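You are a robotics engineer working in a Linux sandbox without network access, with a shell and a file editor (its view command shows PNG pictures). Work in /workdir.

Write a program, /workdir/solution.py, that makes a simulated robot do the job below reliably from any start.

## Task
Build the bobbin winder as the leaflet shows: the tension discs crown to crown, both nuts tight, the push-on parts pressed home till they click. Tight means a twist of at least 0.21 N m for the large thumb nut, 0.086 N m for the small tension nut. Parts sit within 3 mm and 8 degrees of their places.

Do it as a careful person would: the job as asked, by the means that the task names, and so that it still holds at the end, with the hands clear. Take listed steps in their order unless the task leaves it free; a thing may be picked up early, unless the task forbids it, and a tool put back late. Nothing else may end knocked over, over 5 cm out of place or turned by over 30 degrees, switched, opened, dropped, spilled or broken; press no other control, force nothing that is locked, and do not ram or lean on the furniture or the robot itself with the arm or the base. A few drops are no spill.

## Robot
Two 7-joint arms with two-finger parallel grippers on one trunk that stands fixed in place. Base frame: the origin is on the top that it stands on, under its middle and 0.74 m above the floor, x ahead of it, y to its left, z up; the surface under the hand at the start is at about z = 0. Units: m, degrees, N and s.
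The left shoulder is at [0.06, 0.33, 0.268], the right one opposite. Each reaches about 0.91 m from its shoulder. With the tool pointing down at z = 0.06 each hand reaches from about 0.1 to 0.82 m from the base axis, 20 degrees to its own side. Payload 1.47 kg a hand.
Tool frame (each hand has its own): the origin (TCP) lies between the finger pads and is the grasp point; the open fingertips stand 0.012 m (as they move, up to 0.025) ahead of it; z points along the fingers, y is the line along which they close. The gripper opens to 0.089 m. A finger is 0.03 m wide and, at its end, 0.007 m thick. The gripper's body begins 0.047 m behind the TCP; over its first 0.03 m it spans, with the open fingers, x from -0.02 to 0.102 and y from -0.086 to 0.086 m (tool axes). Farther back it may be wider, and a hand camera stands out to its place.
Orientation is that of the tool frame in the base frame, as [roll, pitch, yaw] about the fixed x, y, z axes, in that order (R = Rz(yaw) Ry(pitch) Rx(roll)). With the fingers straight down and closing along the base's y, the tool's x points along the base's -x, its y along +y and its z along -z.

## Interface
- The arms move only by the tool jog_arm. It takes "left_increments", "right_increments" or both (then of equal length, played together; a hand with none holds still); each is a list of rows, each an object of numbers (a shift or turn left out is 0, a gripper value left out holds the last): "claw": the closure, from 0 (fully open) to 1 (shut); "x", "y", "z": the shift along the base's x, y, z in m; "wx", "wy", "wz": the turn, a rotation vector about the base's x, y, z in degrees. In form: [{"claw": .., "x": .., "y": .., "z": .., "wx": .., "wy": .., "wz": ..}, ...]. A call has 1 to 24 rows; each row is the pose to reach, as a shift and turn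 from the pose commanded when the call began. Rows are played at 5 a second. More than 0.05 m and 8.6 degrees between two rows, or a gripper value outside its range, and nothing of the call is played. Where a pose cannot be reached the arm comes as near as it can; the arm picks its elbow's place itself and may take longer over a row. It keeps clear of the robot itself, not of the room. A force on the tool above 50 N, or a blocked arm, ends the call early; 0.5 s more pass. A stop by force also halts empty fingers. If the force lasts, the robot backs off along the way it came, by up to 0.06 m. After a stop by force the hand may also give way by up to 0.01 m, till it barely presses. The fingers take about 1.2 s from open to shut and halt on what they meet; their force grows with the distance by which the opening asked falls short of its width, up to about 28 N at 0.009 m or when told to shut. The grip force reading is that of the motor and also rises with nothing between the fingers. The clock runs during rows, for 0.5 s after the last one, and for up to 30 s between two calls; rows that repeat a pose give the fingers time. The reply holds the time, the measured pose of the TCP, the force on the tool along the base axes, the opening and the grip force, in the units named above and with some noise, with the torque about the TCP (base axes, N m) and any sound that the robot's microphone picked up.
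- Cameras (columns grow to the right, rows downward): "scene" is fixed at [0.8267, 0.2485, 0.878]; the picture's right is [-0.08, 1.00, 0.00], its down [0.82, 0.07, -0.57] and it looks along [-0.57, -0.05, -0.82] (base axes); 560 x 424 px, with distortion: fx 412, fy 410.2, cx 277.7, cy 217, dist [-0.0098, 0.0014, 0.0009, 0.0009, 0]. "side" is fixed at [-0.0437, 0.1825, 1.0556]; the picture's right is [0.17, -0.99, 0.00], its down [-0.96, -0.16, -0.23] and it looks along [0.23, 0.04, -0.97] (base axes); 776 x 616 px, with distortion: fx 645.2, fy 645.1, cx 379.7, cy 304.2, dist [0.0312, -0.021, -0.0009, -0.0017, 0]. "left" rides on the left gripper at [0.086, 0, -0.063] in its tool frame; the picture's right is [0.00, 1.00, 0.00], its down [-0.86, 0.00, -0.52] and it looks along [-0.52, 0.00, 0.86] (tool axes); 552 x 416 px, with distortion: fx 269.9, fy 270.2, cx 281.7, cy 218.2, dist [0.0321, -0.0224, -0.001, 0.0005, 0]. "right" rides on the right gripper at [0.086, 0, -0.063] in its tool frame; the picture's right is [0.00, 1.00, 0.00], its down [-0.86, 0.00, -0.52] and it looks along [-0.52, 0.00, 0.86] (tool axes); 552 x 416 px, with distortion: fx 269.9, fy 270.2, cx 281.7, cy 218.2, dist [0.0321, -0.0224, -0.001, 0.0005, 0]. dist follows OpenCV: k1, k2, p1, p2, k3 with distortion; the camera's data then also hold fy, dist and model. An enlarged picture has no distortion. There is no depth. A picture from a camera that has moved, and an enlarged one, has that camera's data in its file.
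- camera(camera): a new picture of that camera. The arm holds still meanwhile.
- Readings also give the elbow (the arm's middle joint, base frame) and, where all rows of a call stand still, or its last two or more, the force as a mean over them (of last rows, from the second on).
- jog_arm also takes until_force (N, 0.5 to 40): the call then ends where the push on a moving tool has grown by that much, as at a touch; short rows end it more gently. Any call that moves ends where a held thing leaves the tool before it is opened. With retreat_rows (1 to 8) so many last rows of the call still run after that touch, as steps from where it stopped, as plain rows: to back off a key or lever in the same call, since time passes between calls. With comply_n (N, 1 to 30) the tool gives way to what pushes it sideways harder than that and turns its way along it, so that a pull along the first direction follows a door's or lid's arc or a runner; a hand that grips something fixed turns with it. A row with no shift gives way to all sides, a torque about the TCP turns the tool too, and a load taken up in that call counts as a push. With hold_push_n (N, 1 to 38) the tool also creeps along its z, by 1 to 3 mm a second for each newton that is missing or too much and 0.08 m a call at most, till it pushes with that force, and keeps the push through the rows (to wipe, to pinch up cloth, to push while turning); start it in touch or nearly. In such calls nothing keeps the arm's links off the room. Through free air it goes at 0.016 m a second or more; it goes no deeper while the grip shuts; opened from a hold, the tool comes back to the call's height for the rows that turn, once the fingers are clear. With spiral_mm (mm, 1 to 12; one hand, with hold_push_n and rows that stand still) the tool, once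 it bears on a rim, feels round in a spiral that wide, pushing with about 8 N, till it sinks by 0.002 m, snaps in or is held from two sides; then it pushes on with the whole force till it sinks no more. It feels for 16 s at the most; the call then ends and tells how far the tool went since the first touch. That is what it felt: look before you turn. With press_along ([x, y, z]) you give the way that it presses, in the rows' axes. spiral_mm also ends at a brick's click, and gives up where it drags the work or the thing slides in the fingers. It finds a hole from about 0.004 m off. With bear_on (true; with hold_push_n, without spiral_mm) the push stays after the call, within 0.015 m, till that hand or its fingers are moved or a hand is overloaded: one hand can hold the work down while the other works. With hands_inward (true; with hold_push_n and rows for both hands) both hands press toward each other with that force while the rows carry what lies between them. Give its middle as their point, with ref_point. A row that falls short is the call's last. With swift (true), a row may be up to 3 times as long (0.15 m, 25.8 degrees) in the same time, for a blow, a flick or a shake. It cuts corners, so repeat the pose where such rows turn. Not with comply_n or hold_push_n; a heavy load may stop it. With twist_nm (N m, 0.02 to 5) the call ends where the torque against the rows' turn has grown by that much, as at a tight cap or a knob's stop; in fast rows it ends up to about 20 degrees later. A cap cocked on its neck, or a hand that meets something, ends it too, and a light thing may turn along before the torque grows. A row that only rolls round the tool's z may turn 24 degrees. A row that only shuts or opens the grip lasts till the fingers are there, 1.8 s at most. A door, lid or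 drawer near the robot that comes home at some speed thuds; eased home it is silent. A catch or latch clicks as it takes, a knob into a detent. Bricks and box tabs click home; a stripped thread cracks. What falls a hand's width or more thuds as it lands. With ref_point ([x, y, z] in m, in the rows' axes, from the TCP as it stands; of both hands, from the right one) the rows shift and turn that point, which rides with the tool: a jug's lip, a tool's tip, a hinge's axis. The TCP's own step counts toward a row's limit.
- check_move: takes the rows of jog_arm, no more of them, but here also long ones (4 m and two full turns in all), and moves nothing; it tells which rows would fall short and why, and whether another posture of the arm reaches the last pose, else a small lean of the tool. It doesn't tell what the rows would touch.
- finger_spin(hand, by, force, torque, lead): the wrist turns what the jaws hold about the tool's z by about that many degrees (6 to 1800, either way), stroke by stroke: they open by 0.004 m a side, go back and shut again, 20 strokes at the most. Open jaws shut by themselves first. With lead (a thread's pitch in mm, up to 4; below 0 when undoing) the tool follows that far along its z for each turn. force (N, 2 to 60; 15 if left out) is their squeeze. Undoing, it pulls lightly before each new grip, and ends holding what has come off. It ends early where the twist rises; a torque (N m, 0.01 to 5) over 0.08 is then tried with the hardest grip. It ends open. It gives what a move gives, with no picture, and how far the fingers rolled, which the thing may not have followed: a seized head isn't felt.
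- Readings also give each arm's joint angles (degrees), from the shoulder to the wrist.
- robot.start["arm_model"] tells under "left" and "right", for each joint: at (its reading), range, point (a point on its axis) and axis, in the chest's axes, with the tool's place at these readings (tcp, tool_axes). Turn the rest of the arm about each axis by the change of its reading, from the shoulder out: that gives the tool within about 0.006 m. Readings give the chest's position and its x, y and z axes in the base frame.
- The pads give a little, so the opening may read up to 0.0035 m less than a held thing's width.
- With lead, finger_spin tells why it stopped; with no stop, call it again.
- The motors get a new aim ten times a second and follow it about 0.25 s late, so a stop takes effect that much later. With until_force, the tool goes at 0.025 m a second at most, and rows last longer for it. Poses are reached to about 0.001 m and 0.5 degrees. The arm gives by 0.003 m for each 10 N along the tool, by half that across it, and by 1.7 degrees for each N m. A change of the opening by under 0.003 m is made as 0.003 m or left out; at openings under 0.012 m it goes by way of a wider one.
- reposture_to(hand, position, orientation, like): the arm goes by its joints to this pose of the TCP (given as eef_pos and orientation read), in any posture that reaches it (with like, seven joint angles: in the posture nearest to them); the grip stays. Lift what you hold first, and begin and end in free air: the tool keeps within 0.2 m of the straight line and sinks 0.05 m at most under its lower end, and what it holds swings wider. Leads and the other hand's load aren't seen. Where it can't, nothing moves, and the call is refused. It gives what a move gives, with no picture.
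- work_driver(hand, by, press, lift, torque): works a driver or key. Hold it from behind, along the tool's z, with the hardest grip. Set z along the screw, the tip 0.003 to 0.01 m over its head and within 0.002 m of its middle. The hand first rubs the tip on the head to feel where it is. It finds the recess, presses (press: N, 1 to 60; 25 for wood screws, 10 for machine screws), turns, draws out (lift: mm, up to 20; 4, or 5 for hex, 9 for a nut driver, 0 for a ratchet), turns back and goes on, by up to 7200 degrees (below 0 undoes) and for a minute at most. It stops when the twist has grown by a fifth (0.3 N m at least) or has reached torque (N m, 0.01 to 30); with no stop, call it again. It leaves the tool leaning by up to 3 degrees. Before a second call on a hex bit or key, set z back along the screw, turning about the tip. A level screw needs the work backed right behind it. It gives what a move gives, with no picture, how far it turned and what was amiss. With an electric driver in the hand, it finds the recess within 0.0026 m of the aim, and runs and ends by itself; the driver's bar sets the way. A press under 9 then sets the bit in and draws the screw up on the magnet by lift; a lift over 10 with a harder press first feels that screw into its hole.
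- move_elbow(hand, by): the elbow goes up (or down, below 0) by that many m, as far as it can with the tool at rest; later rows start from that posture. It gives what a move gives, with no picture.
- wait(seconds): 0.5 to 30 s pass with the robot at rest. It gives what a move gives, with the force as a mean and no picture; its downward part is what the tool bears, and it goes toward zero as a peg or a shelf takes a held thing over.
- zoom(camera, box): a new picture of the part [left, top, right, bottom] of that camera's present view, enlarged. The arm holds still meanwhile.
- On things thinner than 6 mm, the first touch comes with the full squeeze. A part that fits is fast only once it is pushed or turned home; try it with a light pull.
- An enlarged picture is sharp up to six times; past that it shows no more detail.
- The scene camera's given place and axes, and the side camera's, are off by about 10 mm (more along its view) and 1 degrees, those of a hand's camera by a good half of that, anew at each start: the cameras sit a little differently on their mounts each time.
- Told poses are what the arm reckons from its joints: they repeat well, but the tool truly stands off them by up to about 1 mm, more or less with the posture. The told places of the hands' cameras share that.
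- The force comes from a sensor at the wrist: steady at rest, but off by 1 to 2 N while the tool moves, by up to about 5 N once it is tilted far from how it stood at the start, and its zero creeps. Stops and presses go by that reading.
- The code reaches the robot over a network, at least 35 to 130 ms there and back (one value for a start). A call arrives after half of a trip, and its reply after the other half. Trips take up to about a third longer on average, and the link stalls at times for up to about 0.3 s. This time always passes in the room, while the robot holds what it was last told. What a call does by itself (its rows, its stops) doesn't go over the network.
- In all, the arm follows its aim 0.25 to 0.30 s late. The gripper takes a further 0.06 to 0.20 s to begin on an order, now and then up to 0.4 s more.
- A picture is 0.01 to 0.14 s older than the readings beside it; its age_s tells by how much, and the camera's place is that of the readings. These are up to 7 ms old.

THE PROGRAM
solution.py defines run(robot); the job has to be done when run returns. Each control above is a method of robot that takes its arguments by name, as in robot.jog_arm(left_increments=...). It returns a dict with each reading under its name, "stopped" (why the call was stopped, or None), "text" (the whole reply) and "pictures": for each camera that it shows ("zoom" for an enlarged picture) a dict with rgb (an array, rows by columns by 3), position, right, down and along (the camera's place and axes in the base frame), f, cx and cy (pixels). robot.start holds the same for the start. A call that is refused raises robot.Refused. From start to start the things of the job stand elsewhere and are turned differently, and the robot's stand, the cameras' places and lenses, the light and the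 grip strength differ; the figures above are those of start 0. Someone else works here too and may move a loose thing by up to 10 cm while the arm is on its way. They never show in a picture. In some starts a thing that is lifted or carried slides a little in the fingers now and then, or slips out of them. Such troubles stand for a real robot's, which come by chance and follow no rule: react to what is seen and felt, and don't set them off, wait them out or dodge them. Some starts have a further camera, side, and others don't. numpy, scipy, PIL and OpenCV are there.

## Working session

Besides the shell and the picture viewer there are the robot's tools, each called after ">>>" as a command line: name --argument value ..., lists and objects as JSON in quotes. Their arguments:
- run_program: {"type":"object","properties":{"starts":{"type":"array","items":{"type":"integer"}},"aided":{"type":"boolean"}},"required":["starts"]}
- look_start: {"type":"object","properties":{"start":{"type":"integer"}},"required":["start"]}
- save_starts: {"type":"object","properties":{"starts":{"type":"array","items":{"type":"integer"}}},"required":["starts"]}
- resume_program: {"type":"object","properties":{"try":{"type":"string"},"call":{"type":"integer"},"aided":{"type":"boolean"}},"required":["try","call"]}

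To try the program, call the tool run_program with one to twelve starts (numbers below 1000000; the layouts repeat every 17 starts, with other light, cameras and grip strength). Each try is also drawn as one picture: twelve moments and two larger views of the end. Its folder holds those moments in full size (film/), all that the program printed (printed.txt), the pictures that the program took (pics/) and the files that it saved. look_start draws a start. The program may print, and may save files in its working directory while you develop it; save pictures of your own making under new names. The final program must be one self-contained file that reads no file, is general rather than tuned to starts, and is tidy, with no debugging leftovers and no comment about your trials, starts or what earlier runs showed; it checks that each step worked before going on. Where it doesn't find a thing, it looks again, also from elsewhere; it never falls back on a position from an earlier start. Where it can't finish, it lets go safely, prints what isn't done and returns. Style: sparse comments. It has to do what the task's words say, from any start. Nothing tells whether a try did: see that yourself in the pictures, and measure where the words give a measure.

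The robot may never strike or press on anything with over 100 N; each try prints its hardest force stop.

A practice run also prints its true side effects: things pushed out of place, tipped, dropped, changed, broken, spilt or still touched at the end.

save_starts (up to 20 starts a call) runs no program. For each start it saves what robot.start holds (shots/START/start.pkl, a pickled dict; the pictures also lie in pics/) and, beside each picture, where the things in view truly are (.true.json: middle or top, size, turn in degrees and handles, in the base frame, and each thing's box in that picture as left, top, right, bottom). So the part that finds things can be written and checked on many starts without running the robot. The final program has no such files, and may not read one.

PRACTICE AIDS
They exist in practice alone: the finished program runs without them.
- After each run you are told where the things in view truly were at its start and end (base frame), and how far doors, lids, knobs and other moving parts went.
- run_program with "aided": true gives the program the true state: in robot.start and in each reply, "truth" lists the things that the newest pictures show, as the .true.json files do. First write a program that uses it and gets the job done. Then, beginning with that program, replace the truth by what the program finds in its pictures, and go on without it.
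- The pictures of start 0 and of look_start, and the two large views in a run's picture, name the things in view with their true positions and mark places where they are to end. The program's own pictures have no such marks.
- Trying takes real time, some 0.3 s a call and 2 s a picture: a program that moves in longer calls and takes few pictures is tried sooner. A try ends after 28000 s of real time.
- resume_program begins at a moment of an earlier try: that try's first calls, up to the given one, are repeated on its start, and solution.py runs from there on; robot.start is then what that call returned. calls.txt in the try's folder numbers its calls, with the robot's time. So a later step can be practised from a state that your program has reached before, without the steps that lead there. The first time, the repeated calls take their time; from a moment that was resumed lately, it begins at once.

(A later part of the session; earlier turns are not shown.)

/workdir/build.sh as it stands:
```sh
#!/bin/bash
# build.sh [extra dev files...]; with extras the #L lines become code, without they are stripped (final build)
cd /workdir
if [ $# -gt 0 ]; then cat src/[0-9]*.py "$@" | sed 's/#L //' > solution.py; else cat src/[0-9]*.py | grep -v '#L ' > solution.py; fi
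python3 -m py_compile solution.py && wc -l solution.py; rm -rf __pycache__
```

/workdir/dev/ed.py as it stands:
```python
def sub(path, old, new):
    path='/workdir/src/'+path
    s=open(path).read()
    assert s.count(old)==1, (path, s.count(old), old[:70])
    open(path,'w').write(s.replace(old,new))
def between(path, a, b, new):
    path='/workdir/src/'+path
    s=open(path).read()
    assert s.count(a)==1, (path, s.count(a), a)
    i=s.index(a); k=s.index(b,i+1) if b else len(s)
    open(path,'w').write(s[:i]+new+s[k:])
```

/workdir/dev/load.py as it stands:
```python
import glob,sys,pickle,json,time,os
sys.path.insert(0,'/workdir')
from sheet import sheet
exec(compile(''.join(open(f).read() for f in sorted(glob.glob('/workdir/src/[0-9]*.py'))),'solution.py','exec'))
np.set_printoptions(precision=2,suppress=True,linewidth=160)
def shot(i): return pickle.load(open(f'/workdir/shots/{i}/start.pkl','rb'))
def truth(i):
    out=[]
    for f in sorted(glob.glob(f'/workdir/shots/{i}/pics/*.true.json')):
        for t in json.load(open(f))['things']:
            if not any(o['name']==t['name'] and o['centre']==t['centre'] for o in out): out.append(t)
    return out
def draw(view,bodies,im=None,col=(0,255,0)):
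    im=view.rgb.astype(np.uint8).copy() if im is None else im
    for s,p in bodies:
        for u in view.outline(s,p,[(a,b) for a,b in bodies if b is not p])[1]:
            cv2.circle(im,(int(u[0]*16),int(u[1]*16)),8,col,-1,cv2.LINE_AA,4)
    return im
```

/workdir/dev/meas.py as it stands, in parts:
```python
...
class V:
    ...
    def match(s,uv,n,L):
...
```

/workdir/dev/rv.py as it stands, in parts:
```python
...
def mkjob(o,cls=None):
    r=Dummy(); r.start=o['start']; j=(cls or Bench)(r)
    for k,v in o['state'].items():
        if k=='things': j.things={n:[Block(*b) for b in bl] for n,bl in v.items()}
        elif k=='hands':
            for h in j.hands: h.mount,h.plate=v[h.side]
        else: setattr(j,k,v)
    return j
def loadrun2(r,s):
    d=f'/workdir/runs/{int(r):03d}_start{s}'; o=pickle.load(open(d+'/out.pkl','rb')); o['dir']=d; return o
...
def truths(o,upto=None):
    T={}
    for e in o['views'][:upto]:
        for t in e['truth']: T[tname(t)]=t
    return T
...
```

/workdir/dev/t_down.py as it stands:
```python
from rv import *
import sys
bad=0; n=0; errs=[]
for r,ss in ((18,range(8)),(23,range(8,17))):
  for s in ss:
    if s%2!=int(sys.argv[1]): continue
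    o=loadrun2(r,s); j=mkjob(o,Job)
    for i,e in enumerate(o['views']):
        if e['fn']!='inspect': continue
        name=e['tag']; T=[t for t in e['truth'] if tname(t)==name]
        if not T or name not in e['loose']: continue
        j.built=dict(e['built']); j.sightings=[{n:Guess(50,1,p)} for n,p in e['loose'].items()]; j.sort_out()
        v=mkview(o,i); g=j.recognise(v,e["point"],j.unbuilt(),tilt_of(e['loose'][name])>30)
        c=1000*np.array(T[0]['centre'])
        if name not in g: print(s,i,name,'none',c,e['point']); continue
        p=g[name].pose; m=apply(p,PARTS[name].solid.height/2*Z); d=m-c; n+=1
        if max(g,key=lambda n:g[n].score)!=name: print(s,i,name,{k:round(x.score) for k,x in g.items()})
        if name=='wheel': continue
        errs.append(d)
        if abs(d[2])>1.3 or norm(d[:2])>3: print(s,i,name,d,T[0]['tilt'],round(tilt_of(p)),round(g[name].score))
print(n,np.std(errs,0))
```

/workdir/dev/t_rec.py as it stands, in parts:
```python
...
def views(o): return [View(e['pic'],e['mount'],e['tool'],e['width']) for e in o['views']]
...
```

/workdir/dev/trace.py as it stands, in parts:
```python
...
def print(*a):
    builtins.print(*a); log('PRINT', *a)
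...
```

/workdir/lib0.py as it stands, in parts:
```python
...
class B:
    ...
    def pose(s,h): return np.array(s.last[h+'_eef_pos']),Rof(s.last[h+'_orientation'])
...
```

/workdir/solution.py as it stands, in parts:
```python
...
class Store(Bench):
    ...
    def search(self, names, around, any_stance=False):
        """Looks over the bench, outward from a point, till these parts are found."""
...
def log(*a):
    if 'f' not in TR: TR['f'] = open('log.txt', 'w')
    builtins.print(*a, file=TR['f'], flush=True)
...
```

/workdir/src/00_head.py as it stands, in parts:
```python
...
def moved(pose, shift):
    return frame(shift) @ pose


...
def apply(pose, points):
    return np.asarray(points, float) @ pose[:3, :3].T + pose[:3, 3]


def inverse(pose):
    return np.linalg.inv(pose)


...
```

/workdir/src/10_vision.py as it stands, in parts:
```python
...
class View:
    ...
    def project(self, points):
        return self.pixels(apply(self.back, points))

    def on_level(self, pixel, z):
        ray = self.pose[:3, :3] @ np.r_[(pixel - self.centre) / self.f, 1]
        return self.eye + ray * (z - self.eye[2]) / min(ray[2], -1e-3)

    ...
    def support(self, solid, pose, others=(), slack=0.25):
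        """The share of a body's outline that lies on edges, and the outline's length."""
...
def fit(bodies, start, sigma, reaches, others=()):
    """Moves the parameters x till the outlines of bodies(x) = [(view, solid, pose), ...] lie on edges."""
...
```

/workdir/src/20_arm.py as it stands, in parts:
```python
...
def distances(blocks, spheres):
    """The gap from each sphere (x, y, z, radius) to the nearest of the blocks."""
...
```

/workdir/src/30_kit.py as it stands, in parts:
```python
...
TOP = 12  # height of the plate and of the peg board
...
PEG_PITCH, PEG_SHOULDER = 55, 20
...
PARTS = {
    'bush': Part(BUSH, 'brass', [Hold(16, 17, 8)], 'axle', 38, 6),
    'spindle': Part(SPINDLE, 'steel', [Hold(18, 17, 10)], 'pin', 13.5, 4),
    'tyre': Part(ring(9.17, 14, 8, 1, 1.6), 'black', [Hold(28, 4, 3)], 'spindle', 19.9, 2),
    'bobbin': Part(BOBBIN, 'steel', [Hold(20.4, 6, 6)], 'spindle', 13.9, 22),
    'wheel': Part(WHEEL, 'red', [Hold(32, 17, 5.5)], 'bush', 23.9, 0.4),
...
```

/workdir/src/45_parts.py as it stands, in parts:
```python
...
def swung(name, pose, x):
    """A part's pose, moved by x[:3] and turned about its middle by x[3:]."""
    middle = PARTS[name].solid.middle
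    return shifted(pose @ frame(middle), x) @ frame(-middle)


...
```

```bash
cd /workdir/dev; grep -n -A24 "def put_down" ../src/45_parts.py; python3 - <<'EOF'
from rv import *
for r,s in ((18,5),(18,7),(23,9),(23,16)):
    o=loadrun2(r,s); j=mkjob(o,Job)
    T=truths(o,60); print(r,s,[(n,apply(inverse(j.board),1000*np.array(t['centre']))[:2].round().tolist()) for n,t in T.items() if abs(apply(inverse(j.board),1000*np.array(t['centre']))[:2]).max()<80])
EOF
```

```text
155:    def put_down(self, view, name, pose):
156-        """A part's pose, put down on its support if the picture allows that."""
157-        solid, middle = PARTS[name].solid, middle_of(name, pose)
158-        stance = min(solid.stances, key=lambda stance: abs(tilt_of(stance) - tilt_of(pose)))
159-        stance = frame(turn=heading(axis_of(pose)) * Z) @ (np.eye(4) if pose[2, 2] > 0.9 else stance)
160-        (support, level), rest = self.support_under(middle), middle_of(name, stance)
161-        levels, pegged = [level], TOP - 8 if name == 'spool pin' else PEG_SHOULDER
162-        if support == 'board' and abs(pose[2, 2]) > 0.9:
163-            x, y, _ = view.on_level(view.project(middle), pegged + rest[2])
164-            levels += [pegged] * int(distances(self.things['pegs'], np.array([x, y, TOP + 5, 0])) < -1.5)
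165-
166-        def fitted(level):
167-            start = moved(stance, view.on_level(view.project(middle), level + rest[2]) - rest)
168-            return swung(name, start, fit(lambda x: [(view, solid, swung(name, start, x))], np.zeros(6),
169-                                          [1, 1, 0.02, 0.02, 0.02, 4], [1.2, 0.7, 0.4, 0.3]))
170-
171-        resting = max(map(fitted, levels), key=lambda pose: view.support(solid, pose, slack=0.15)[0])
172-        askew = angle_between(axis_of(stance), axis_of(pose)) * (3 if name == 'wheel' else 1)
173-        off = max(askew / 7, abs(middle_of(name, resting) - middle)[2] / (3.5 * len(levels)))
174-        return resting if off < max(1, norm(view.eye - middle) / 130) else pose
175-
176-    def forget(self, point, radius):
177-        self.sightings = [guesses for guesses in self.sightings if norm(where(guesses) - point) > radius]
178-        self.sort_out()
179-
18 5 [('washer', [63.0, -55.0]), ('lower disc', [62.0, 0.0]), ('upper disc', [62.0, 55.0]), ('spring', [-10.0, -7.0]), ('felt', [8.0, -56.0]), ('tyre', [6.0, 55.0]), ('spool pin', [-47.0, -57.0])]
18 7 [('washer', [65.0, -51.0]), ('lower disc', [65.0, 4.0]), ('upper disc', [64.0, 59.0]), ('spring', [-11.0, 15.0]), ('felt', [10.0, -52.0]), ('tyre', [9.0, 58.0]), ('spool pin', [-45.0, -53.0])]
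23 9 [('washer', [55.0, -55.0]), ('lower disc', [55.0, -0.0]), ('upper disc', [55.0, 55.0]), ('spring', [-11.0, 4.0]), ('felt', [-0.0, -55.0]), ('tyre', [-0.0, 55.0]), ('spool pin', [-55.0, -55.0])]
23 16 [('washer', [55.0, -56.0]), ('lower disc', [55.0, -1.0]), ('upper disc', [55.0, 54.0]), ('spring', [-4.0, 13.0]), ('felt', [-0.0, -56.0]), ('tyre', [-0.0, 54.0]), ('spool pin', [-55.0, -55.0])]
```

```bash
cd /workdir/dev; python3 - <<'EOF'
from ed import *
between('45_parts.py',"        levels, pegged = [level],","        askew =",'''        levels = [level]
        if support == 'board' and abs(pose[2, 2]) > 0.9:
            levels.append(TOP - 8 if name == 'spool pin' else PEG_SHOULDER)

        def fitted(height):
            start = moved(stance, view.on_level(view.project(middle), height + rest[2]) - rest)
            found = swung(name, start, fit(lambda x: [(view, solid, swung(name, start, x))], np.zeros(6),
                                           [1, 1, 0.02, 0.02, 0.02, 4], [1.2, 0.7, 0.4, 0.3]))
            no_peg = height != level and distances(self.things['pegs'], np.r_[found[:2, 3], TOP + 5, 0]) > -3
            return view.support(solid, found, slack=0.15)[0] - 0.2 * no_peg, found

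        resting = max(map(fitted, levels), key=lambda entry: entry[0])[1]
''')
EOF
(python3 t_down.py 0 > /tmp/d0.txt 2>&1 &  python3 t_down.py 1 > /tmp/d1.txt 2>&1; wait); cat /tmp/d0.txt /tmp/d1.txt | grep -v "^7"; cd ..; ./build.sh dev/trace.py
```

```text
0 66 spindle none [398. 365.  18.] [437.05 311.99  11.23]
4 153 wheel none [117. 218.  48.] [123.03 225.22  28.68]
4 171 wheel none [117. 218.  48.] [122.29 224.98  28.68]
6 166 spool pin [ 3.55 -5.57  8.  ] 0 0 119
139 [0.59 0.73 0.79]
9 61 bush none [584. 176.  12.] [498.77 138.24  12.15]
179 [0.42 0.46 0.18]
2136 solution.py
```

```bash
cd /workdir/dev; python3 - <<'EOF'
from ed import *
sub('45_parts.py',"""            levels.append(TOP - 8 if name == 'spool pin' else PEG_SHOULDER)
""","""            levels = [TOP + PARTS[name].seat] if name == 'spool pin' else [level, PEG_SHOULDER]
""")
sub('45_parts.py',"no_peg = height != level and","no_peg = height == PEG_SHOULDER and")
EOF
cd ..; ./build.sh dev/trace.py
```

```text
2136 solution.py
```

>>> run_program --starts '[17,19,22,24,25,26,27,29,30,33]'

```text
start 17: the program ran to its end; ended at 1420 s after 969 calls; force stops 0; side effects: none; picture: runs/024_start17/film.png
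truly, at the start (base frame, m): axle bush middle [0.32, 0.433, 0.012], turned 97.0 degrees; drive wheel middle [0.618, 0.34, 0.013], turned 71.0 degrees; flat washer middle [0.17, 0.057, 0.021], turned -135.0 degrees; bobbin spindle middle [0.436, 0.312, 0.018], turned 147.0 degrees; steel bobbin middle [0.408, 0.418, 0.006], turned -159.0 degrees; tension disc middle [0.131, 0.018, 0.022], turned -135.0 degrees; tension disc middle [0.092, -0.021, 0.022], turned -135.0 degrees; tension spring middle [0.19, -0.014, 0.018], turned -65.0 degrees; felt pad middle [0.209, 0.018, 0.022], turned -135.0 degrees; mint thread spool middle [0.039, -0.155, 0.028], turned 16.0 degrees; large thumb nut middle [0.251, 0.348, 0.008], turned -65.0 degrees; crank knob middle [0.495, 0.156, 0.01], turned -21.0 degrees; rubber tyre middle [0.131, -0.06, 0.024], turned -135.0 degrees; small tension nut middle [0.507, 0.491, 0.006], turned 167.0 degrees; guide post middle [0.308, 0.027, 0.007], turned -25.0 degrees; spool pin middle [0.247, -0.021, 0.047], turned -135.0 degrees
truly, at the end (base frame, m): axle bush middle [0.379, 0.216, 0.03], turned 47.0 degrees; drive wheel middle [0.378, 0.216, 0.032], turned -136.0 degrees; flat washer middle [0.378, 0.215, 0.043], turned -45.0 degrees; bobbin spindle middle [0.329, 0.166, 0.034], turned 136.0 degrees; steel bobbin middle [0.329, 0.166, 0.044], turned -161.0 degrees; tension disc middle [0.269, 0.152, 0.026], turned -107.0 degrees; tension disc middle [0.27, 0.152, 0.03], turned -131.0 degrees; tension spring middle [0.27, 0.153, 0.039], turned -10.0 degrees; felt pad middle [0.263, 0.083, 0.022], turned -151.0 degrees; mint thread spool middle [0.263, 0.084, 0.052], turned 85.0 degrees; large thumb nut middle [0.378, 0.216,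 0.052], turned -78.0 degrees; crank knob middle [0.347, 0.187, 0.044], turned -129.0 degrees; rubber tyre middle [0.329, 0.166, 0.022], turned -130.0 degrees; small tension nut middle [0.269, 0.152, 0.052], turned 60.0 degrees; guide post middle [0.317, 0.105, 0.025], turned 145.0 degrees; spool pin middle [0.263, 0.083, 0.047], turned -114.0 degrees
MISHAP 378.1 the fingers missed the wheel
The bobbin winder is built.
t 1420.1 cpu 211

start 19: the program ran to its end; ended at 1383 s after 891 calls; force stops 0; side effects: none; picture: runs/024_start19/film.png
truly, at the start (base frame, m): axle bush middle [0.324, 0.274, 0.012], turned -140.0 degrees; drive wheel middle [0.463, 0.489, 0.013], turned 48.0 degrees; flat washer middle [0.17, 0.057, 0.021], turned -135.0 degrees; bobbin spindle middle [0.397, 0.308, 0.018], turned -60.0 degrees; steel bobbin middle [0.445, 0.179, 0.006], turned 146.0 degrees; tension disc middle [0.131, 0.018, 0.022], turned -135.0 degrees; tension disc middle [0.092, -0.021, 0.022], turned -135.0 degrees; tension spring middle [0.166, -0.01, 0.019], turned -153.0 degrees; felt pad middle [0.209, 0.018, 0.022], turned -135.0 degrees; mint thread spool middle [0.106, 0.188, 0.028], turned -52.0 degrees; large thumb nut middle [0.259, 0.266, 0.008], turned 44.0 degrees; crank knob middle [0.458, 0.26, 0.01], turned -78.0 degrees; rubber tyre middle [0.131, -0.06, 0.024], turned -135.0 degrees; small tension nut middle [0.558, 0.156, 0.006], turned -51.0 degrees; guide post middle [0.052, -0.124, 0.007], turned 85.0 degrees; spool pin middle [0.247, -0.021, 0.047], turned -135.0 degrees
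truly, at the end (base frame, m): axle bush middle [0.378, 0.216, 0.03], turned -160.0 degrees; drive wheel middle [0.378, 0.216, 0.031], turned -136.0 degrees; flat washer middle [0.379, 0.215, 0.043], turned -47.0 degrees; bobbin spindle middle [0.329, 0.167, 0.034], turned -74.0 degrees; steel bobbin middle [0.329, 0.167, 0.044], turned 160.0 degrees; tension disc middle [0.269, 0.152, 0.026], turned -112.0 degrees; tension disc middle [0.269, 0.152, 0.03], turned -125.0 degrees; tension spring middle [0.269, 0.152, 0.039], turned -152.0 degrees; felt pad middle [0.263, 0.083, 0.022], turned -149.0 degrees; mint thread spool middle [0.263, 0.083, 0.052], turned -61.0 degrees; large thumb nut middle [0.378, 0.216, 0.052], turned 42.0 degrees; crank knob middle [0.348, 0.186, 0.045], turned -118.0 degrees; rubber tyre middle [0.329, 0.167, 0.022], turned -59.0 degrees; small tension nut middle [0.269, 0.152, 0.052], turned -59.0 degrees; guide post middle [0.317, 0.105, 0.025], turned 157.0 degrees; spool pin middle [0.263, 0.084, 0.047], turned -112.0 degrees
The bobbin winder is built.
t 1382.5 cpu 180

start 22: the program ran to its end; ended at 2108 s after 1364 calls; force stops 0; side effects: none; picture: runs/024_start22/film.png
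truly, at the start (base frame, m): axle bush middle [0.309, 0.042, 0.012], turned 23.0 degrees; drive wheel middle [0.6, 0.196, 0.013], turned 27.0 degrees; flat washer middle [0.099, -0.014, 0.021], turned -135.0 degrees; bobbin spindle middle [0.442, 0.272, 0.018], turned 64.0 degrees; steel bobbin middle [0.351, 0.018, 0.006], turned 87.0 degrees; tension disc middle [0.06, -0.053, 0.022], turned -135.0 degrees; tension disc middle [0.021, -0.092, 0.022], turned -135.0 degrees; tension spring middle [0.116, -0.1, 0.019], turned -142.0 degrees; felt pad middle [0.138, -0.053, 0.022], turned -135.0 degrees; mint thread spool middle [0.153, -0.204, 0.028], turned 37.0 degrees; large thumb nut middle [0.143, 0.116, 0.008], turned -144.0 degrees; crank knob middle [0.192, 0.329, 0.01], turned 162.0 degrees; rubber tyre middle [0.06, -0.131, 0.024], turned -135.0 degrees; small tension nut middle [0.354, 0.302, 0.006], turned 72.0 degrees; guide post middle [-0.047, -0.106, 0.007], turned -49.0 degrees; spool pin middle [0.177, -0.092, 0.047], turned -135.0 degrees
truly, at the end (base frame, m): axle bush middle [0.307, 0.145, 0.03], turned 27.0 degrees; drive wheel middle [0.307, 0.145, 0.031], turned -135.0 degrees; flat washer middle [0.307, 0.145, 0.043], turned -126.0 degrees; bobbin spindle middle [0.259, 0.096, 0.034], turned -144.0 degrees; steel bobbin middle [0.258, 0.096, 0.044], turned 106.0 degrees; tension disc middle [0.198, 0.082, 0.026], turned -134.0 degrees; tension disc middle [0.198, 0.081, 0.03], turned -124.0 degrees; tension spring middle [0.199, 0.081, 0.039], turned 175.0 degrees; felt pad middle [0.192, 0.012, 0.022], turned -116.0 degrees; mint thread spool middle [0.192, 0.014, 0.052], turned 7.0 degrees; large thumb nut middle [0.308, 0.145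, 0.052], turned -122.0 degrees; crank knob middle [0.277, 0.115, 0.044], turned -144.0 degrees; rubber tyre middle [0.259, 0.096, 0.022], turned -66.0 degrees; small tension nut middle [0.199, 0.081, 0.052], turned -151.0 degrees; guide post middle [0.246, 0.034, 0.025], turned -66.0 degrees; spool pin middle [0.192, 0.013, 0.047], turned -128.0 degrees
MISHAP 189.4 the spindle slipped out of the fingers
MISHAP 213.6 the spindle is not in its place
MISHAP 1025.2 the spring slipped out of the fingers
MISHAP 1100.6 the spring is not where it was
MISHAP 1192.4 the spring is not where it was
MISHAP 1275.4 the spring could not be measured
MISHAP 1315.5 the fingers missed the spring
MISHAP 1408.3 the spring is not where it was
The bobbin winder is built.
t 2107.8 cpu 550

start 24: the program ran to its end; ended at 1208 s after 783 calls; force stops 0; side effects: none; picture: runs/024_start24/film.png
truly, at the start (base frame, m): axle bush middle [0.403, 0.252, 0.012], turned -151.0 degrees; drive wheel middle [0.463, 0.122, 0.013], turned -131.0 degrees; flat washer middle [0.099, -0.014, 0.021], turned -135.0 degrees; bobbin spindle middle [0.529, 0.236, 0.018], turned -18.0 degrees; steel bobbin middle [0.253, 0.343, 0.006], turned 60.0 degrees; tension disc middle [0.06, -0.053, 0.022], turned -135.0 degrees; tension disc middle [0.021, -0.092, 0.022], turned -135.0 degrees; tension spring middle [0.104, -0.115, 0.019], turned -135.0 degrees; felt pad middle [0.138, -0.053, 0.022], turned -135.0 degrees; mint thread spool middle [0.36, 0.02, 0.028], turned -54.0 degrees; large thumb nut middle [0.173, 0.192, 0.008], turned -120.0 degrees; crank knob middle [0.32, 0.408, 0.01], turned -179.0 degrees; rubber tyre middle [0.06, -0.131, 0.024], turned -135.0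 degrees; small tension nut middle [0.249, 0.28, 0.006], turned 141.0 degrees; guide post middle [0.017, 0.124, 0.007], turned -21.0 degrees; spool pin middle [0.177, -0.092, 0.047], turned -135.0 degrees
truly, at the end (base frame, m): axle bush middle [0.307, 0.145, 0.03], turned 172.0 degrees; drive wheel middle [0.307, 0.145, 0.031], turned -135.0 degrees; flat washer middle [0.308, 0.145, 0.043], turned -138.0 degrees; bobbin spindle middle [0.259, 0.096, 0.034], turned -55.0 degrees; steel bobbin middle [0.259, 0.096, 0.044], turned 52.0 degrees; tension disc middle [0.198, 0.082, 0.026], turned -134.0 degrees; tension disc middle [0.198, 0.081, 0.03], turned -145.0 degrees; tension spring middle [0.198, 0.081, 0.039], turned -120.0 degrees; felt pad middle [0.193, 0.013, 0.022], turned -149.0 degrees; mint thread spool middle [0.192, 0.012, 0.052], turned -49.0 degrees; large thumb nut middle [0.308, 0.145, 0.052], turned -128.0 degrees; crank knob middle [0.278, 0.115, 0.045], turned -135.0 degrees; rubber tyre middle [0.259, 0.096, 0.022], turned -124.0 degrees; small tension nut middle [0.199, 0.081, 0.052], turned 44.0 degrees; guide post middle [0.246, 0.034, 0.025], turned 134.0 degrees; spool pin middle [0.192, 0.013, 0.047], turned -99.0 degrees
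The bobbin winder is built.
t 1207.7 cpu 134

start 25: the program ran to its end; ended at 1319 s after 859 calls; force stops 0; side effects: none; picture: runs/024_start25/film.png
truly, at the start (base frame, m): axle bush middle [0.162, 0.15, 0.012], turned -30.0 degrees; drive wheel middle [0.662, 0.242, 0.013], turned -125.0 degrees; flat washer middle [0.156, 0.049, 0.018], turned -134.0 degrees; bobbin spindle middle [0.31, 0.501, 0.018], turned -151.0 degrees; steel bobbin middle [0.479, 0.18, 0.006], turned 170.0 degrees; tension disc middle [0.131, 0.018, 0.022], turned -135.0 degrees; tension disc middle [0.092, -0.021, 0.022], turned -135.0 degrees; tension spring middle [0.15, -0.02, 0.019], turned -130.0 degrees; felt pad middle [0.209, 0.018, 0.022], turned -135.0 degrees; mint thread spool middle [0.374, 0.003, 0.028], turned -133.0 degrees; large thumb nut middle [0.55, 0.335, 0.008], turned 55.0 degrees; crank knob middle [0.481, 0.364, 0.01], turned 17.0 degrees; rubber tyre middle [0.131, -0.06, 0.024], turned -135.0 degrees; small tension nut middle [0.519, 0.218, 0.006], turned -43.0 degrees; guide post middle [0.316, 0.021, 0.007], turned -90.0 degrees; spool pin middle [0.247, -0.021, 0.047], turned -135.0 degrees
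truly, at the end (base frame, m): axle bush middle [0.378, 0.215, 0.03], turned -16.0 degrees; drive wheel middle [0.378, 0.215, 0.031], turned -135.0 degrees; flat washer middle [0.378, 0.216, 0.043], turned -77.0 degrees; bobbin spindle middle [0.329, 0.167, 0.034], turned 75.0 degrees; steel bobbin middle [0.329, 0.167, 0.044], turned 144.0 degrees; tension disc middle [0.269, 0.152, 0.026], turned -72.0 degrees; tension disc middle [0.269, 0.152, 0.03], turned -137.0 degrees; tension spring middle [0.269, 0.152, 0.039], turned -77.0 degrees; felt pad middle [0.263, 0.084, 0.022], turned -116.0 degrees; mint thread spool middle [0.263, 0.085, 0.052], turned -166.0 degrees; large thumb nut middle [0.378, 0.216, 0.052], turned 5.0 degrees; crank knob middle [0.348, 0.185, 0.044], turned -136.0 degrees; rubber tyre middle [0.329, 0.167, 0.022], turned -121.0 degrees; small tension nut middle [0.269, 0.152, 0.052], turned 44.0 degrees; guide post middle [0.317, 0.105, 0.025], turned -2.0 degrees; spool pin middle [0.263, 0.084, 0.047], turned -136.0 degrees
MISHAP 198.7 the fingers missed the spindle
The bobbin winder is built.
t 1319.2 cpu 145

start 26: the program ran to its end; ended at 1390 s after 922 calls; force stops 0; side effects: none; picture: runs/024_start26/film.png
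truly, at the start (base frame, m): axle bush middle [0.499, 0.138, 0.012], turned 92.0 degrees; drive wheel middle [0.534, 0.547, 0.013], turned -149.0 degrees; flat washer middle [0.17, 0.057, 0.021], turned -135.0 degrees; bobbin spindle middle [0.297, 0.318, 0.018], turned 26.0 degrees; steel bobbin middle [0.486, 0.095, 0.006], turned -131.0 degrees; tension disc middle [0.131, 0.018, 0.022], turned -135.0 degrees; tension disc middle [0.092, -0.021, 0.022], turned -135.0 degrees; tension spring middle [0.175, -0.032, 0.019], turned -121.0 degrees; felt pad middle [0.209, 0.018, 0.022], turned -135.0 degrees; mint thread spool middle [0.104, -0.134, 0.028], turned -97.0 degrees; large thumb nut middle [0.309, 0.455, 0.008], turned 19.0 degrees; crank knob middle [0.195, 0.224, 0.01], turned 122.0 degrees; rubber tyre middle [0.131, -0.06, 0.024], turned -135.0 degrees; small tension nut middle [0.484, 0.289, 0.006], turned -86.0 degrees; guide post middle [0.333, 0.047, 0.007], turned 174.0 degrees; spool pin middle [0.247, -0.021, 0.047], turned -135.0 degrees
truly, at the end (base frame, m): axle bush middle [0.378, 0.215, 0.03], turned 79.0 degrees; drive wheel middle [0.378, 0.216, 0.031], turned -134.0 degrees; flat washer middle [0.378, 0.216, 0.043], turned -47.0 degrees; bobbin spindle middle [0.329, 0.167, 0.034], turned -41.0 degrees; steel bobbin middle [0.329, 0.167, 0.044], turned -107.0 degrees; tension disc middle [0.27, 0.152, 0.026], turned -76.0 degrees; tension disc middle [0.269, 0.152, 0.03], turned -126.0 degrees; tension spring middle [0.268, 0.152, 0.039], turned -106.0 degrees; felt pad middle [0.263, 0.084, 0.022], turned -116.0 degrees; mint thread spool middle [0.263, 0.084, 0.052], turned -85.0 degrees; large thumb nut middle [0.378,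 0.216, 0.052], turned 3.0 degrees; crank knob middle [0.348, 0.186, 0.045], turned -146.0 degrees; rubber tyre middle [0.329, 0.167, 0.022], turned -121.0 degrees; small tension nut middle [0.269, 0.152, 0.052], turned 30.0 degrees; guide post middle [0.317, 0.105, 0.025], turned 11.0 degrees; spool pin middle [0.264, 0.084, 0.047], turned -139.0 degrees
MISHAP 182.8 the spindle is not where it was
The bobbin winder is built.
t 1390.0 cpu 203

start 27: the program ran to its end; ended at 1411 s after 939 calls; force stops 0; side effects: none; picture: runs/024_start27/film.png
truly, at the start (base frame, m): axle bush middle [0.166, 0.522, 0.012], turned -34.0 degrees; drive wheel middle [0.3, 0.392, 0.013], turned 81.0 degrees; flat washer middle [0.23, 0.01, 0.021], turned -90.0 degrees; bobbin spindle middle [0.358, 0.212, 0.018], turned -67.0 degrees; steel bobbin middle [0.143, 0.248, 0.006], turned -29.0 degrees; tension disc middle [0.23, -0.045, 0.022], turned -90.0 degrees; tension disc middle [0.23, -0.1, 0.022], turned -90.0 degrees; tension spring middle [0.319, -0.037, 0.019], turned -73.0 degrees; felt pad middle [0.285, 0.01, 0.022], turned -90.0 degrees; mint thread spool middle [0.064, 0.145, 0.028], turned 70.0 degrees; large thumb nut middle [0.163, 0.451, 0.008], turned -128.0 degrees; crank knob middle [0.232, 0.512, 0.01], turned 39.0 degrees; rubber tyre middle [0.285, -0.1, 0.024], turned -90.0 degrees; small tension nut middle [0.407, 0.487, 0.006], turned 125.0 degrees; guide post middle [0.523, -0.007, 0.007], turned 158.0 degrees; spool pin middle [0.34, 0.01, 0.047], turned -90.0 degrees
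truly, at the end (base frame, m): axle bush middle [0.265, 0.27, 0.03], turned -92.0 degrees; drive wheel middle [0.264, 0.27, 0.031], turned -89.0 degrees; flat washer middle [0.265, 0.27, 0.043], turned -108.0 degrees; bobbin spindle middle [0.265, 0.201, 0.034], turned -70.0 degrees; steel bobbin middle [0.266, 0.2, 0.044], turned -30.0 degrees; tension disc middle [0.233, 0.148, 0.026], turned -37.0 degrees; tension disc middle [0.233, 0.148, 0.03], turned -54.0 degrees; tension spring middle [0.232, 0.148, 0.039], turned 53.0 degrees; felt pad middle [0.276, 0.095, 0.022], turned -88.0 degrees; mint thread spool middle [0.276, 0.095, 0.052], turned 50.0 degrees; large thumb nut middle [0.265, 0.27, 0.052], turned -156.0 degrees; crank knob middle [0.265, 0.228, 0.045], turned -130.0 degrees; rubber tyre middle [0.265, 0.201, 0.022], turned -19.0 degrees; small tension nut middle [0.233, 0.148, 0.052], turned -61.0 degrees; guide post middle [0.3, 0.148, 0.025], turned 46.0 degrees; spool pin middle [0.276, 0.095, 0.047], turned -93.0 degrees
MISHAP 193.3 the spindle slipped out of the fingers
The bobbin winder is built.
t 1411.0 cpu 251

start 29: the program ran to its end; ended at 1239 s after 769 calls; force stops 0; side effects: none; picture: runs/024_start29/film.png
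truly, at the start (base frame, m): axle bush middle [0.301, 0.418, 0.012], turned -139.0 degrees; drive wheel middle [0.422, 0.084, 0.013], turned -68.0 degrees; flat washer middle [0.17, 0.057, 0.021], turned -135.0 degrees; bobbin spindle middle [0.187, 0.191, 0.018], turned -11.0 degrees; steel bobbin middle [0.31, 0.249, 0.006], turned -14.0 degrees; tension disc middle [0.131, 0.018, 0.022], turned -135.0 degrees; tension disc middle [0.092, -0.021, 0.022], turned -135.0 degrees; tension spring middle [0.156, -0.023, 0.019], turned -145.0 degrees; felt pad middle [0.209, 0.018, 0.022], turned -135.0 degrees; mint thread spool middle [0.278, -0.078, 0.028], turned 154.0 degrees; large thumb nut middle [0.517, 0.303, 0.008], turned -140.0 degrees; crank knob middle [0.264, 0.273, 0.01], turned -94.0 degrees; rubber tyre middle [0.131, -0.06, 0.024], turned -135.0 degrees; small tension nut middle [0.576, 0.213, 0.006], turned 1.0 degrees; guide post middle [0.37, -0.026, 0.007], turned 120.0 degrees; spool pin middle [0.247, -0.021, 0.047], turned -135.0 degrees
truly, at the end (base frame, m): axle bush middle [0.379, 0.215, 0.03], turned -151.0 degrees; drive wheel middle [0.379, 0.215, 0.032], turned -135.0 degrees; flat washer middle [0.379, 0.215, 0.043], turned -43.0 degrees; bobbin spindle middle [0.329, 0.167, 0.034], turned -28.0 degrees; steel bobbin middle [0.329, 0.166, 0.044], turned -36.0 degrees; tension disc middle [0.269, 0.152, 0.026], turned -106.0 degrees; tension disc middle [0.269, 0.152, 0.03], turned -137.0 degrees; tension spring middle [0.269, 0.152, 0.039], turned -89.0 degrees; felt pad middle [0.263, 0.084, 0.022], turned -122.0 degrees; mint thread spool middle [0.263, 0.082, 0.052], turned 161.0 degrees; large thumb nut middle [0.378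, 0.216, 0.052], turned -153.0 degrees; crank knob middle [0.348, 0.185, 0.044], turned -134.0 degrees; rubber tyre middle [0.329, 0.167, 0.022], turned -80.0 degrees; small tension nut middle [0.269, 0.152, 0.052], turned -9.0 degrees; guide post middle [0.317, 0.105, 0.025], turned -2.0 degrees; spool pin middle [0.264, 0.083, 0.047], turned -137.0 degrees
The bobbin winder is built.
t 1238.9 cpu 125

start 30: the program ran to its end; ended at 1553 s after 925 calls; force stops 0; side effects: none; picture: runs/024_start30/film.png
truly, at the start (base frame, m): axle bush middle [0.358, 0.186, 0.012], turned -108.0 degrees; drive wheel middle [0.304, 0.4, 0.013], turned 160.0 degrees; flat washer middle [0.18, 0.01, 0.021], turned -90.0 degrees; bobbin spindle middle [0.339, 0.242, 0.018], turned 180.0 degrees; steel bobbin middle [0.303, 0.541, 0.006], turned 52.0 degrees; tension disc middle [0.18, -0.045, 0.022], turned -90.0 degrees; tension disc middle [0.18, -0.1, 0.022], turned -90.0 degrees; tension spring middle [0.275, -0.063, 0.019], turned -84.0 degrees; felt pad middle [0.235, 0.01, 0.022], turned -90.0 degrees; mint thread spool middle [0.324, 0.072, 0.028], turned -125.0 degrees; large thumb nut middle [0.108, 0.103, 0.008], turned -20.0 degrees; rubber tyre middle [0.235, -0.1, 0.024], turned -90.0 degrees; small tension nut middle [0.111, 0.186, 0.006], turned 59.0 degrees; guide post middle [0.38, 0.121, 0.007], turned -14.0 degrees; spool pin middle [0.29, 0.01, 0.047], turned -90.0 degrees; spool stopper middle [0.29, -0.1, 0.027], turned -90.0 degrees
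truly, at the end (base frame, m): axle bush middle [0.215, 0.27, 0.03], turned -88.0 degrees; drive wheel middle [0.215, 0.27, 0.032], turned -90.0 degrees; flat washer middle [0.215, 0.27, 0.043], turned -131.0 degrees; bobbin spindle middle [0.215, 0.201, 0.034], turned 153.0 degrees; steel bobbin middle [0.215, 0.2, 0.044], turned -58.0 degrees; tension disc middle [0.183, 0.148, 0.026], turned -64.0 degrees; tension disc middle [0.183, 0.148, 0.03], turned -104.0 degrees; tension spring middle [0.183, 0.148, 0.039], turned -65.0 degrees; felt pad middle [0.226, 0.094, 0.022], turned -86.0 degrees; mint thread spool middle [0.227, 0.094, 0.052], turned -125.0 degrees; large thumb nut middle [0.215, 0.27, 0.052], turned -65.0 degrees; crank knob middle [0.215, 0.227, 0.044], turned 170.0 degrees; rubber tyre middle [0.215, 0.201, 0.022], turned -81.0 degrees; small tension nut middle [0.183, 0.148, 0.052], turned -102.0 degrees; guide post middle [0.25, 0.148, 0.025], turned -160.0 degrees; spool pin middle [0.227, 0.095, 0.047], turned -71.0 degrees
MISHAP 402.1 the fingers missed the wheel
MISHAP 789.1 the knob slipped out of the fingers
The bobbin winder is built.
t 1552.7 cpu 283

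start 33: the program ran to its end; ended at 1234 s after 839 calls; force stops 0; side effects: none; picture: runs/024_start33/film.png
truly, at the start (base frame, m): axle bush middle [0.485, 0.296, 0.012], turned 95.0 degrees; drive wheel middle [0.555, 0.202, 0.013], turned -128.0 degrees; flat washer middle [0.17, 0.057, 0.021], turned -135.0 degrees; bobbin spindle middle [0.46, 0.344, 0.018], turned 123.0 degrees; steel bobbin middle [0.545, 0.338, 0.006], turned -126.0 degrees; tension disc middle [0.131, 0.018, 0.022], turned -135.0 degrees; tension disc middle [0.092, -0.021, 0.022], turned -135.0 degrees; tension spring middle [0.163, -0.033, 0.019], turned -129.0 degrees; felt pad middle [0.209, 0.018, 0.022], turned -135.0 degrees; mint thread spool middle [0.454, 0.065, 0.028], turned -2.0 degrees; large thumb nut middle [0.681, 0.33, 0.008], turned 74.0 degrees; crank knob middle [0.258, 0.284, 0.01], turned 97.0 degrees; rubber tyre middle [0.131, -0.06, 0.024], turned -135.0 degrees; small tension nut middle [0.311, 0.307, 0.006], turned 153.0 degrees; guide post middle [0.373, 0.098, 0.007], turned 17.0 degrees; spool pin middle [0.247, -0.021, 0.047], turned -135.0 degrees
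truly, at the end (base frame, m): axle bush middle [0.378, 0.216, 0.03], turned 81.0 degrees; drive wheel middle [0.378, 0.216, 0.031], turned -134.0 degrees; flat washer middle [0.378, 0.216, 0.043], turned -121.0 degrees; bobbin spindle middle [0.329, 0.167, 0.034], turned 67.0 degrees; steel bobbin middle [0.329, 0.167, 0.044], turned -138.0 degrees; tension disc middle [0.269, 0.152, 0.026], turned -114.0 degrees; tension disc middle [0.27, 0.152, 0.03], turned -128.0 degrees; tension spring middle [0.27, 0.152, 0.039], turned -84.0 degrees; felt pad middle [0.264, 0.084, 0.022], turned -131.0 degrees; mint thread spool middle [0.264, 0.084, 0.052], turned -50.0 degrees; large thumb nut middle [0.378, 0.216, 0.052], turned 20.0 degrees; crank knob middle [0.348, 0.186, 0.045], turned 43.0 degrees; rubber tyre middle [0.329, 0.167, 0.022], turned -49.0 degrees; small tension nut middle [0.269, 0.152, 0.052], turned -15.0 degrees; guide post middle [0.317, 0.105, 0.025], turned -91.0 degrees; spool pin middle [0.263, 0.084, 0.047], turned -128.0 degrees
MISHAP 363.9 the fingers missed the large nut
The bobbin winder is built.
t 1234.2 cpu 138
```

```bash
cd /workdir; cp solution.py dev/sol_024.py; ls runs/024_start17 runs/024_start17/film; cat > dev/summ.py <<'EOF'
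import sys,re,glob
for d in sorted(glob.glob(f'/workdir/runs/{int(sys.argv[1]):03d}_*')):
    if len(sys.argv)>2 and d.split('start')[-1] not in sys.argv[2:]: continue
    snaps={}; tw={}; last={}; part=None; misc=[]; maxf=0; wheel=''
    for l in open(d+'/log.txt'):
        if l.startswith('====='): part=re.match(r'===== ([a-z ]+) ',l)[1]
        m=re.match(r'(EASED|PRESSED) ([a-z ]+) h (\S+).*snaps (\d+)',l)
        if m and m[2] in ('tyre','knob','guide post','spool pin','stopper'): snaps.setdefault(m[2],[]).append(m[1][0]+m[4])
        elif m and m[1]=='PRESSED': misc.append('press '+m[2]+' '+m[3])
        m=re.match(r'TWISTS ([a-z ]+) \[(.*)\] over seat (\S+)',l)
        if m: tw.setdefault(m[1],[]).append((max(map(float,m[2].split())),float(m[3])))
        m=re.match(r'CHECK ([a-z ]+) \[(.*)\] (\S+)',l)
        if m: last[m[1]]=(list(map(float,m[2].split())),float(m[3]))
        if l.startswith('REARRANGE'): misc.append(' '.join(l.split()[:3]))
        if l.startswith('WHEEL'): wheel=l[l.index('tilt'):].strip()
        if 'heard' in l and re.search(r'thud|crack|clatter',l): misc.append(part+':'+re.search(r'heard[^/]*',l)[0].strip())
    odd={n:(round(x[2],1),round((x[3]**2+x[4]**2)**.5,1),s) for n,(x,s) in last.items() if abs(x[2])>1.2 or (x[3]**2+x[4]**2)**.5>4}
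    print(d.split('start')[-1],' '.join(f"{n[:7]}:{''.join(v)}" for n,v in snaps.items()),'|',tw,'|',odd,'|',wheel,'|',misc)
EOF
python3 dev/summ.py 24
```

```text
runs/024_start17:
calls.txt
film
film.png
log.txt
out.pkl
pics
printed.txt
solution.py

runs/024_start17/film:
00_0s.png
01_32s.png
02_86s.png
03_123s.png
04_200s.png
05_275s.png
06_419s.png
07_671s.png
08_835s.png
09_1006s.png
10_1278s.png
11_1420s.png
17 tyre:E0P1 knob:E0P1 guide p:E1 spool p:E1 stopper:E1 | {'large nut': [(0.35, -0.1)], 'small nut': [(0.13, 1.3)]} | {'felt': (1.4, 2.4, 0.64), 'stopper': (1.5, 0.2, 0.83)} | tilt 2.4 bare -1.94 capped 53.22 angle -1.3 | ['REARRANGE guide post']
19 tyre:E0P1 knob:E0P1 guide p:E1 spool p:E1 stopper:E1 | {'large nut': [(0.31, -0.3)], 'small nut': [(0.13, -0.9)]} | {} | tilt 1.6 bare 0.37 capped 59.35 angle -0.8 | ['REARRANGE guide post']
22 tyre:E0P1 knob:E0P1 guide p:E1 spool p:E1 stopper:E1 | {'large nut': [(0.35, -1.2)], 'small nut': [(0.13, 1.4)]} | {'stopper': (1.6, 0.2, 0.81)} | tilt 2.1 bare -2.21 capped 63.06 angle 0.7 | ['REARRANGE spindle 100.17479615064647', 'REARRANGE guide post']
24 tyre:E1 knob:E1 guide p:E1 spool p:E1 stopper:E1 | {'large nut': [(0.39, -0.3)], 'small nut': [(0.14, 1.5)]} | {} | tilt 0.9 bare -3.32 capped 60.90 angle 0.8 | []
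25 tyre:E1 knob:E0P1 guide p:E1 spool p:E1 stopper:E1 | {'large nut': [(0.36, 1.2)], 'small nut': [(0.16, 0.4)]} | {'large nut': (-1.6, 1.0, 0.86), 'stopper': (1.8, 1.6, 0.62)} | tilt 2.1 bare -0.31 capped 56.74 angle 0.5 | []
26 tyre:E0P1 knob:E0P1 guide p:E1 spool p:E1 stopper:E1 | {'large nut': [(0.33, -1.3)], 'small nut': [(0.14, 1.3)]} | {'large nut': (-1.3, 1.1, 0.82), 'stopper': (1.4, 0.5, 0.89)} | tilt 2.0 bare 2.71 capped 57.11 angle 0.7 | ['REARRANGE guide post']
27 tyre:E0P1 knob:E0P1 guide p:E1 spool p:E1 stopper:E1 | {'large nut': [(0.37, -0.9)], 'small nut': [(0.19, -0.6)]} | {} | tilt 1.2 bare -2.51 capped 46.16 angle 0.8 | ['REARRANGE large nut', 'REARRANGE knob 86.13463581677601']
29 tyre:E1 knob:E0P1 guide p:E1 spool p:E1 stopper:E1 | {'large nut': [(0.36, -2.2)], 'small nut': [(0.13, -0.0)]} | {'large nut': (-1.6, 1.7, 0.78), 'stopper': (2.0, 0.6, 0.85)} | tilt 1.9 bare -0.39 capped 44.66 angle -0.1 | []
30 tyre:E0P1 knob:E0P1 guide p:E1 spool p:E1 stopper:E1 | {'large nut': [(0.36, 2.6)], 'small nut': [(0.13, 2.6)]} | {'large nut': (-1.9, 0.9, 0.87)} | tilt 2.3 bare -1.82 capped 54.31 angle 0.9 | ['REARRANGE guide post']
33 tyre:E1 knob:E0P1 guide p:E1 spool p:E1 stopper:E1 | {'large nut': [(0.31, -0.4)], 'small nut': [(0.15, -0.1)]} | {'large nut': (-1.6, 1.4, 0.75)} | tilt 1.6 bare -5.94 capped 56.83 angle 1.6 | []
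```

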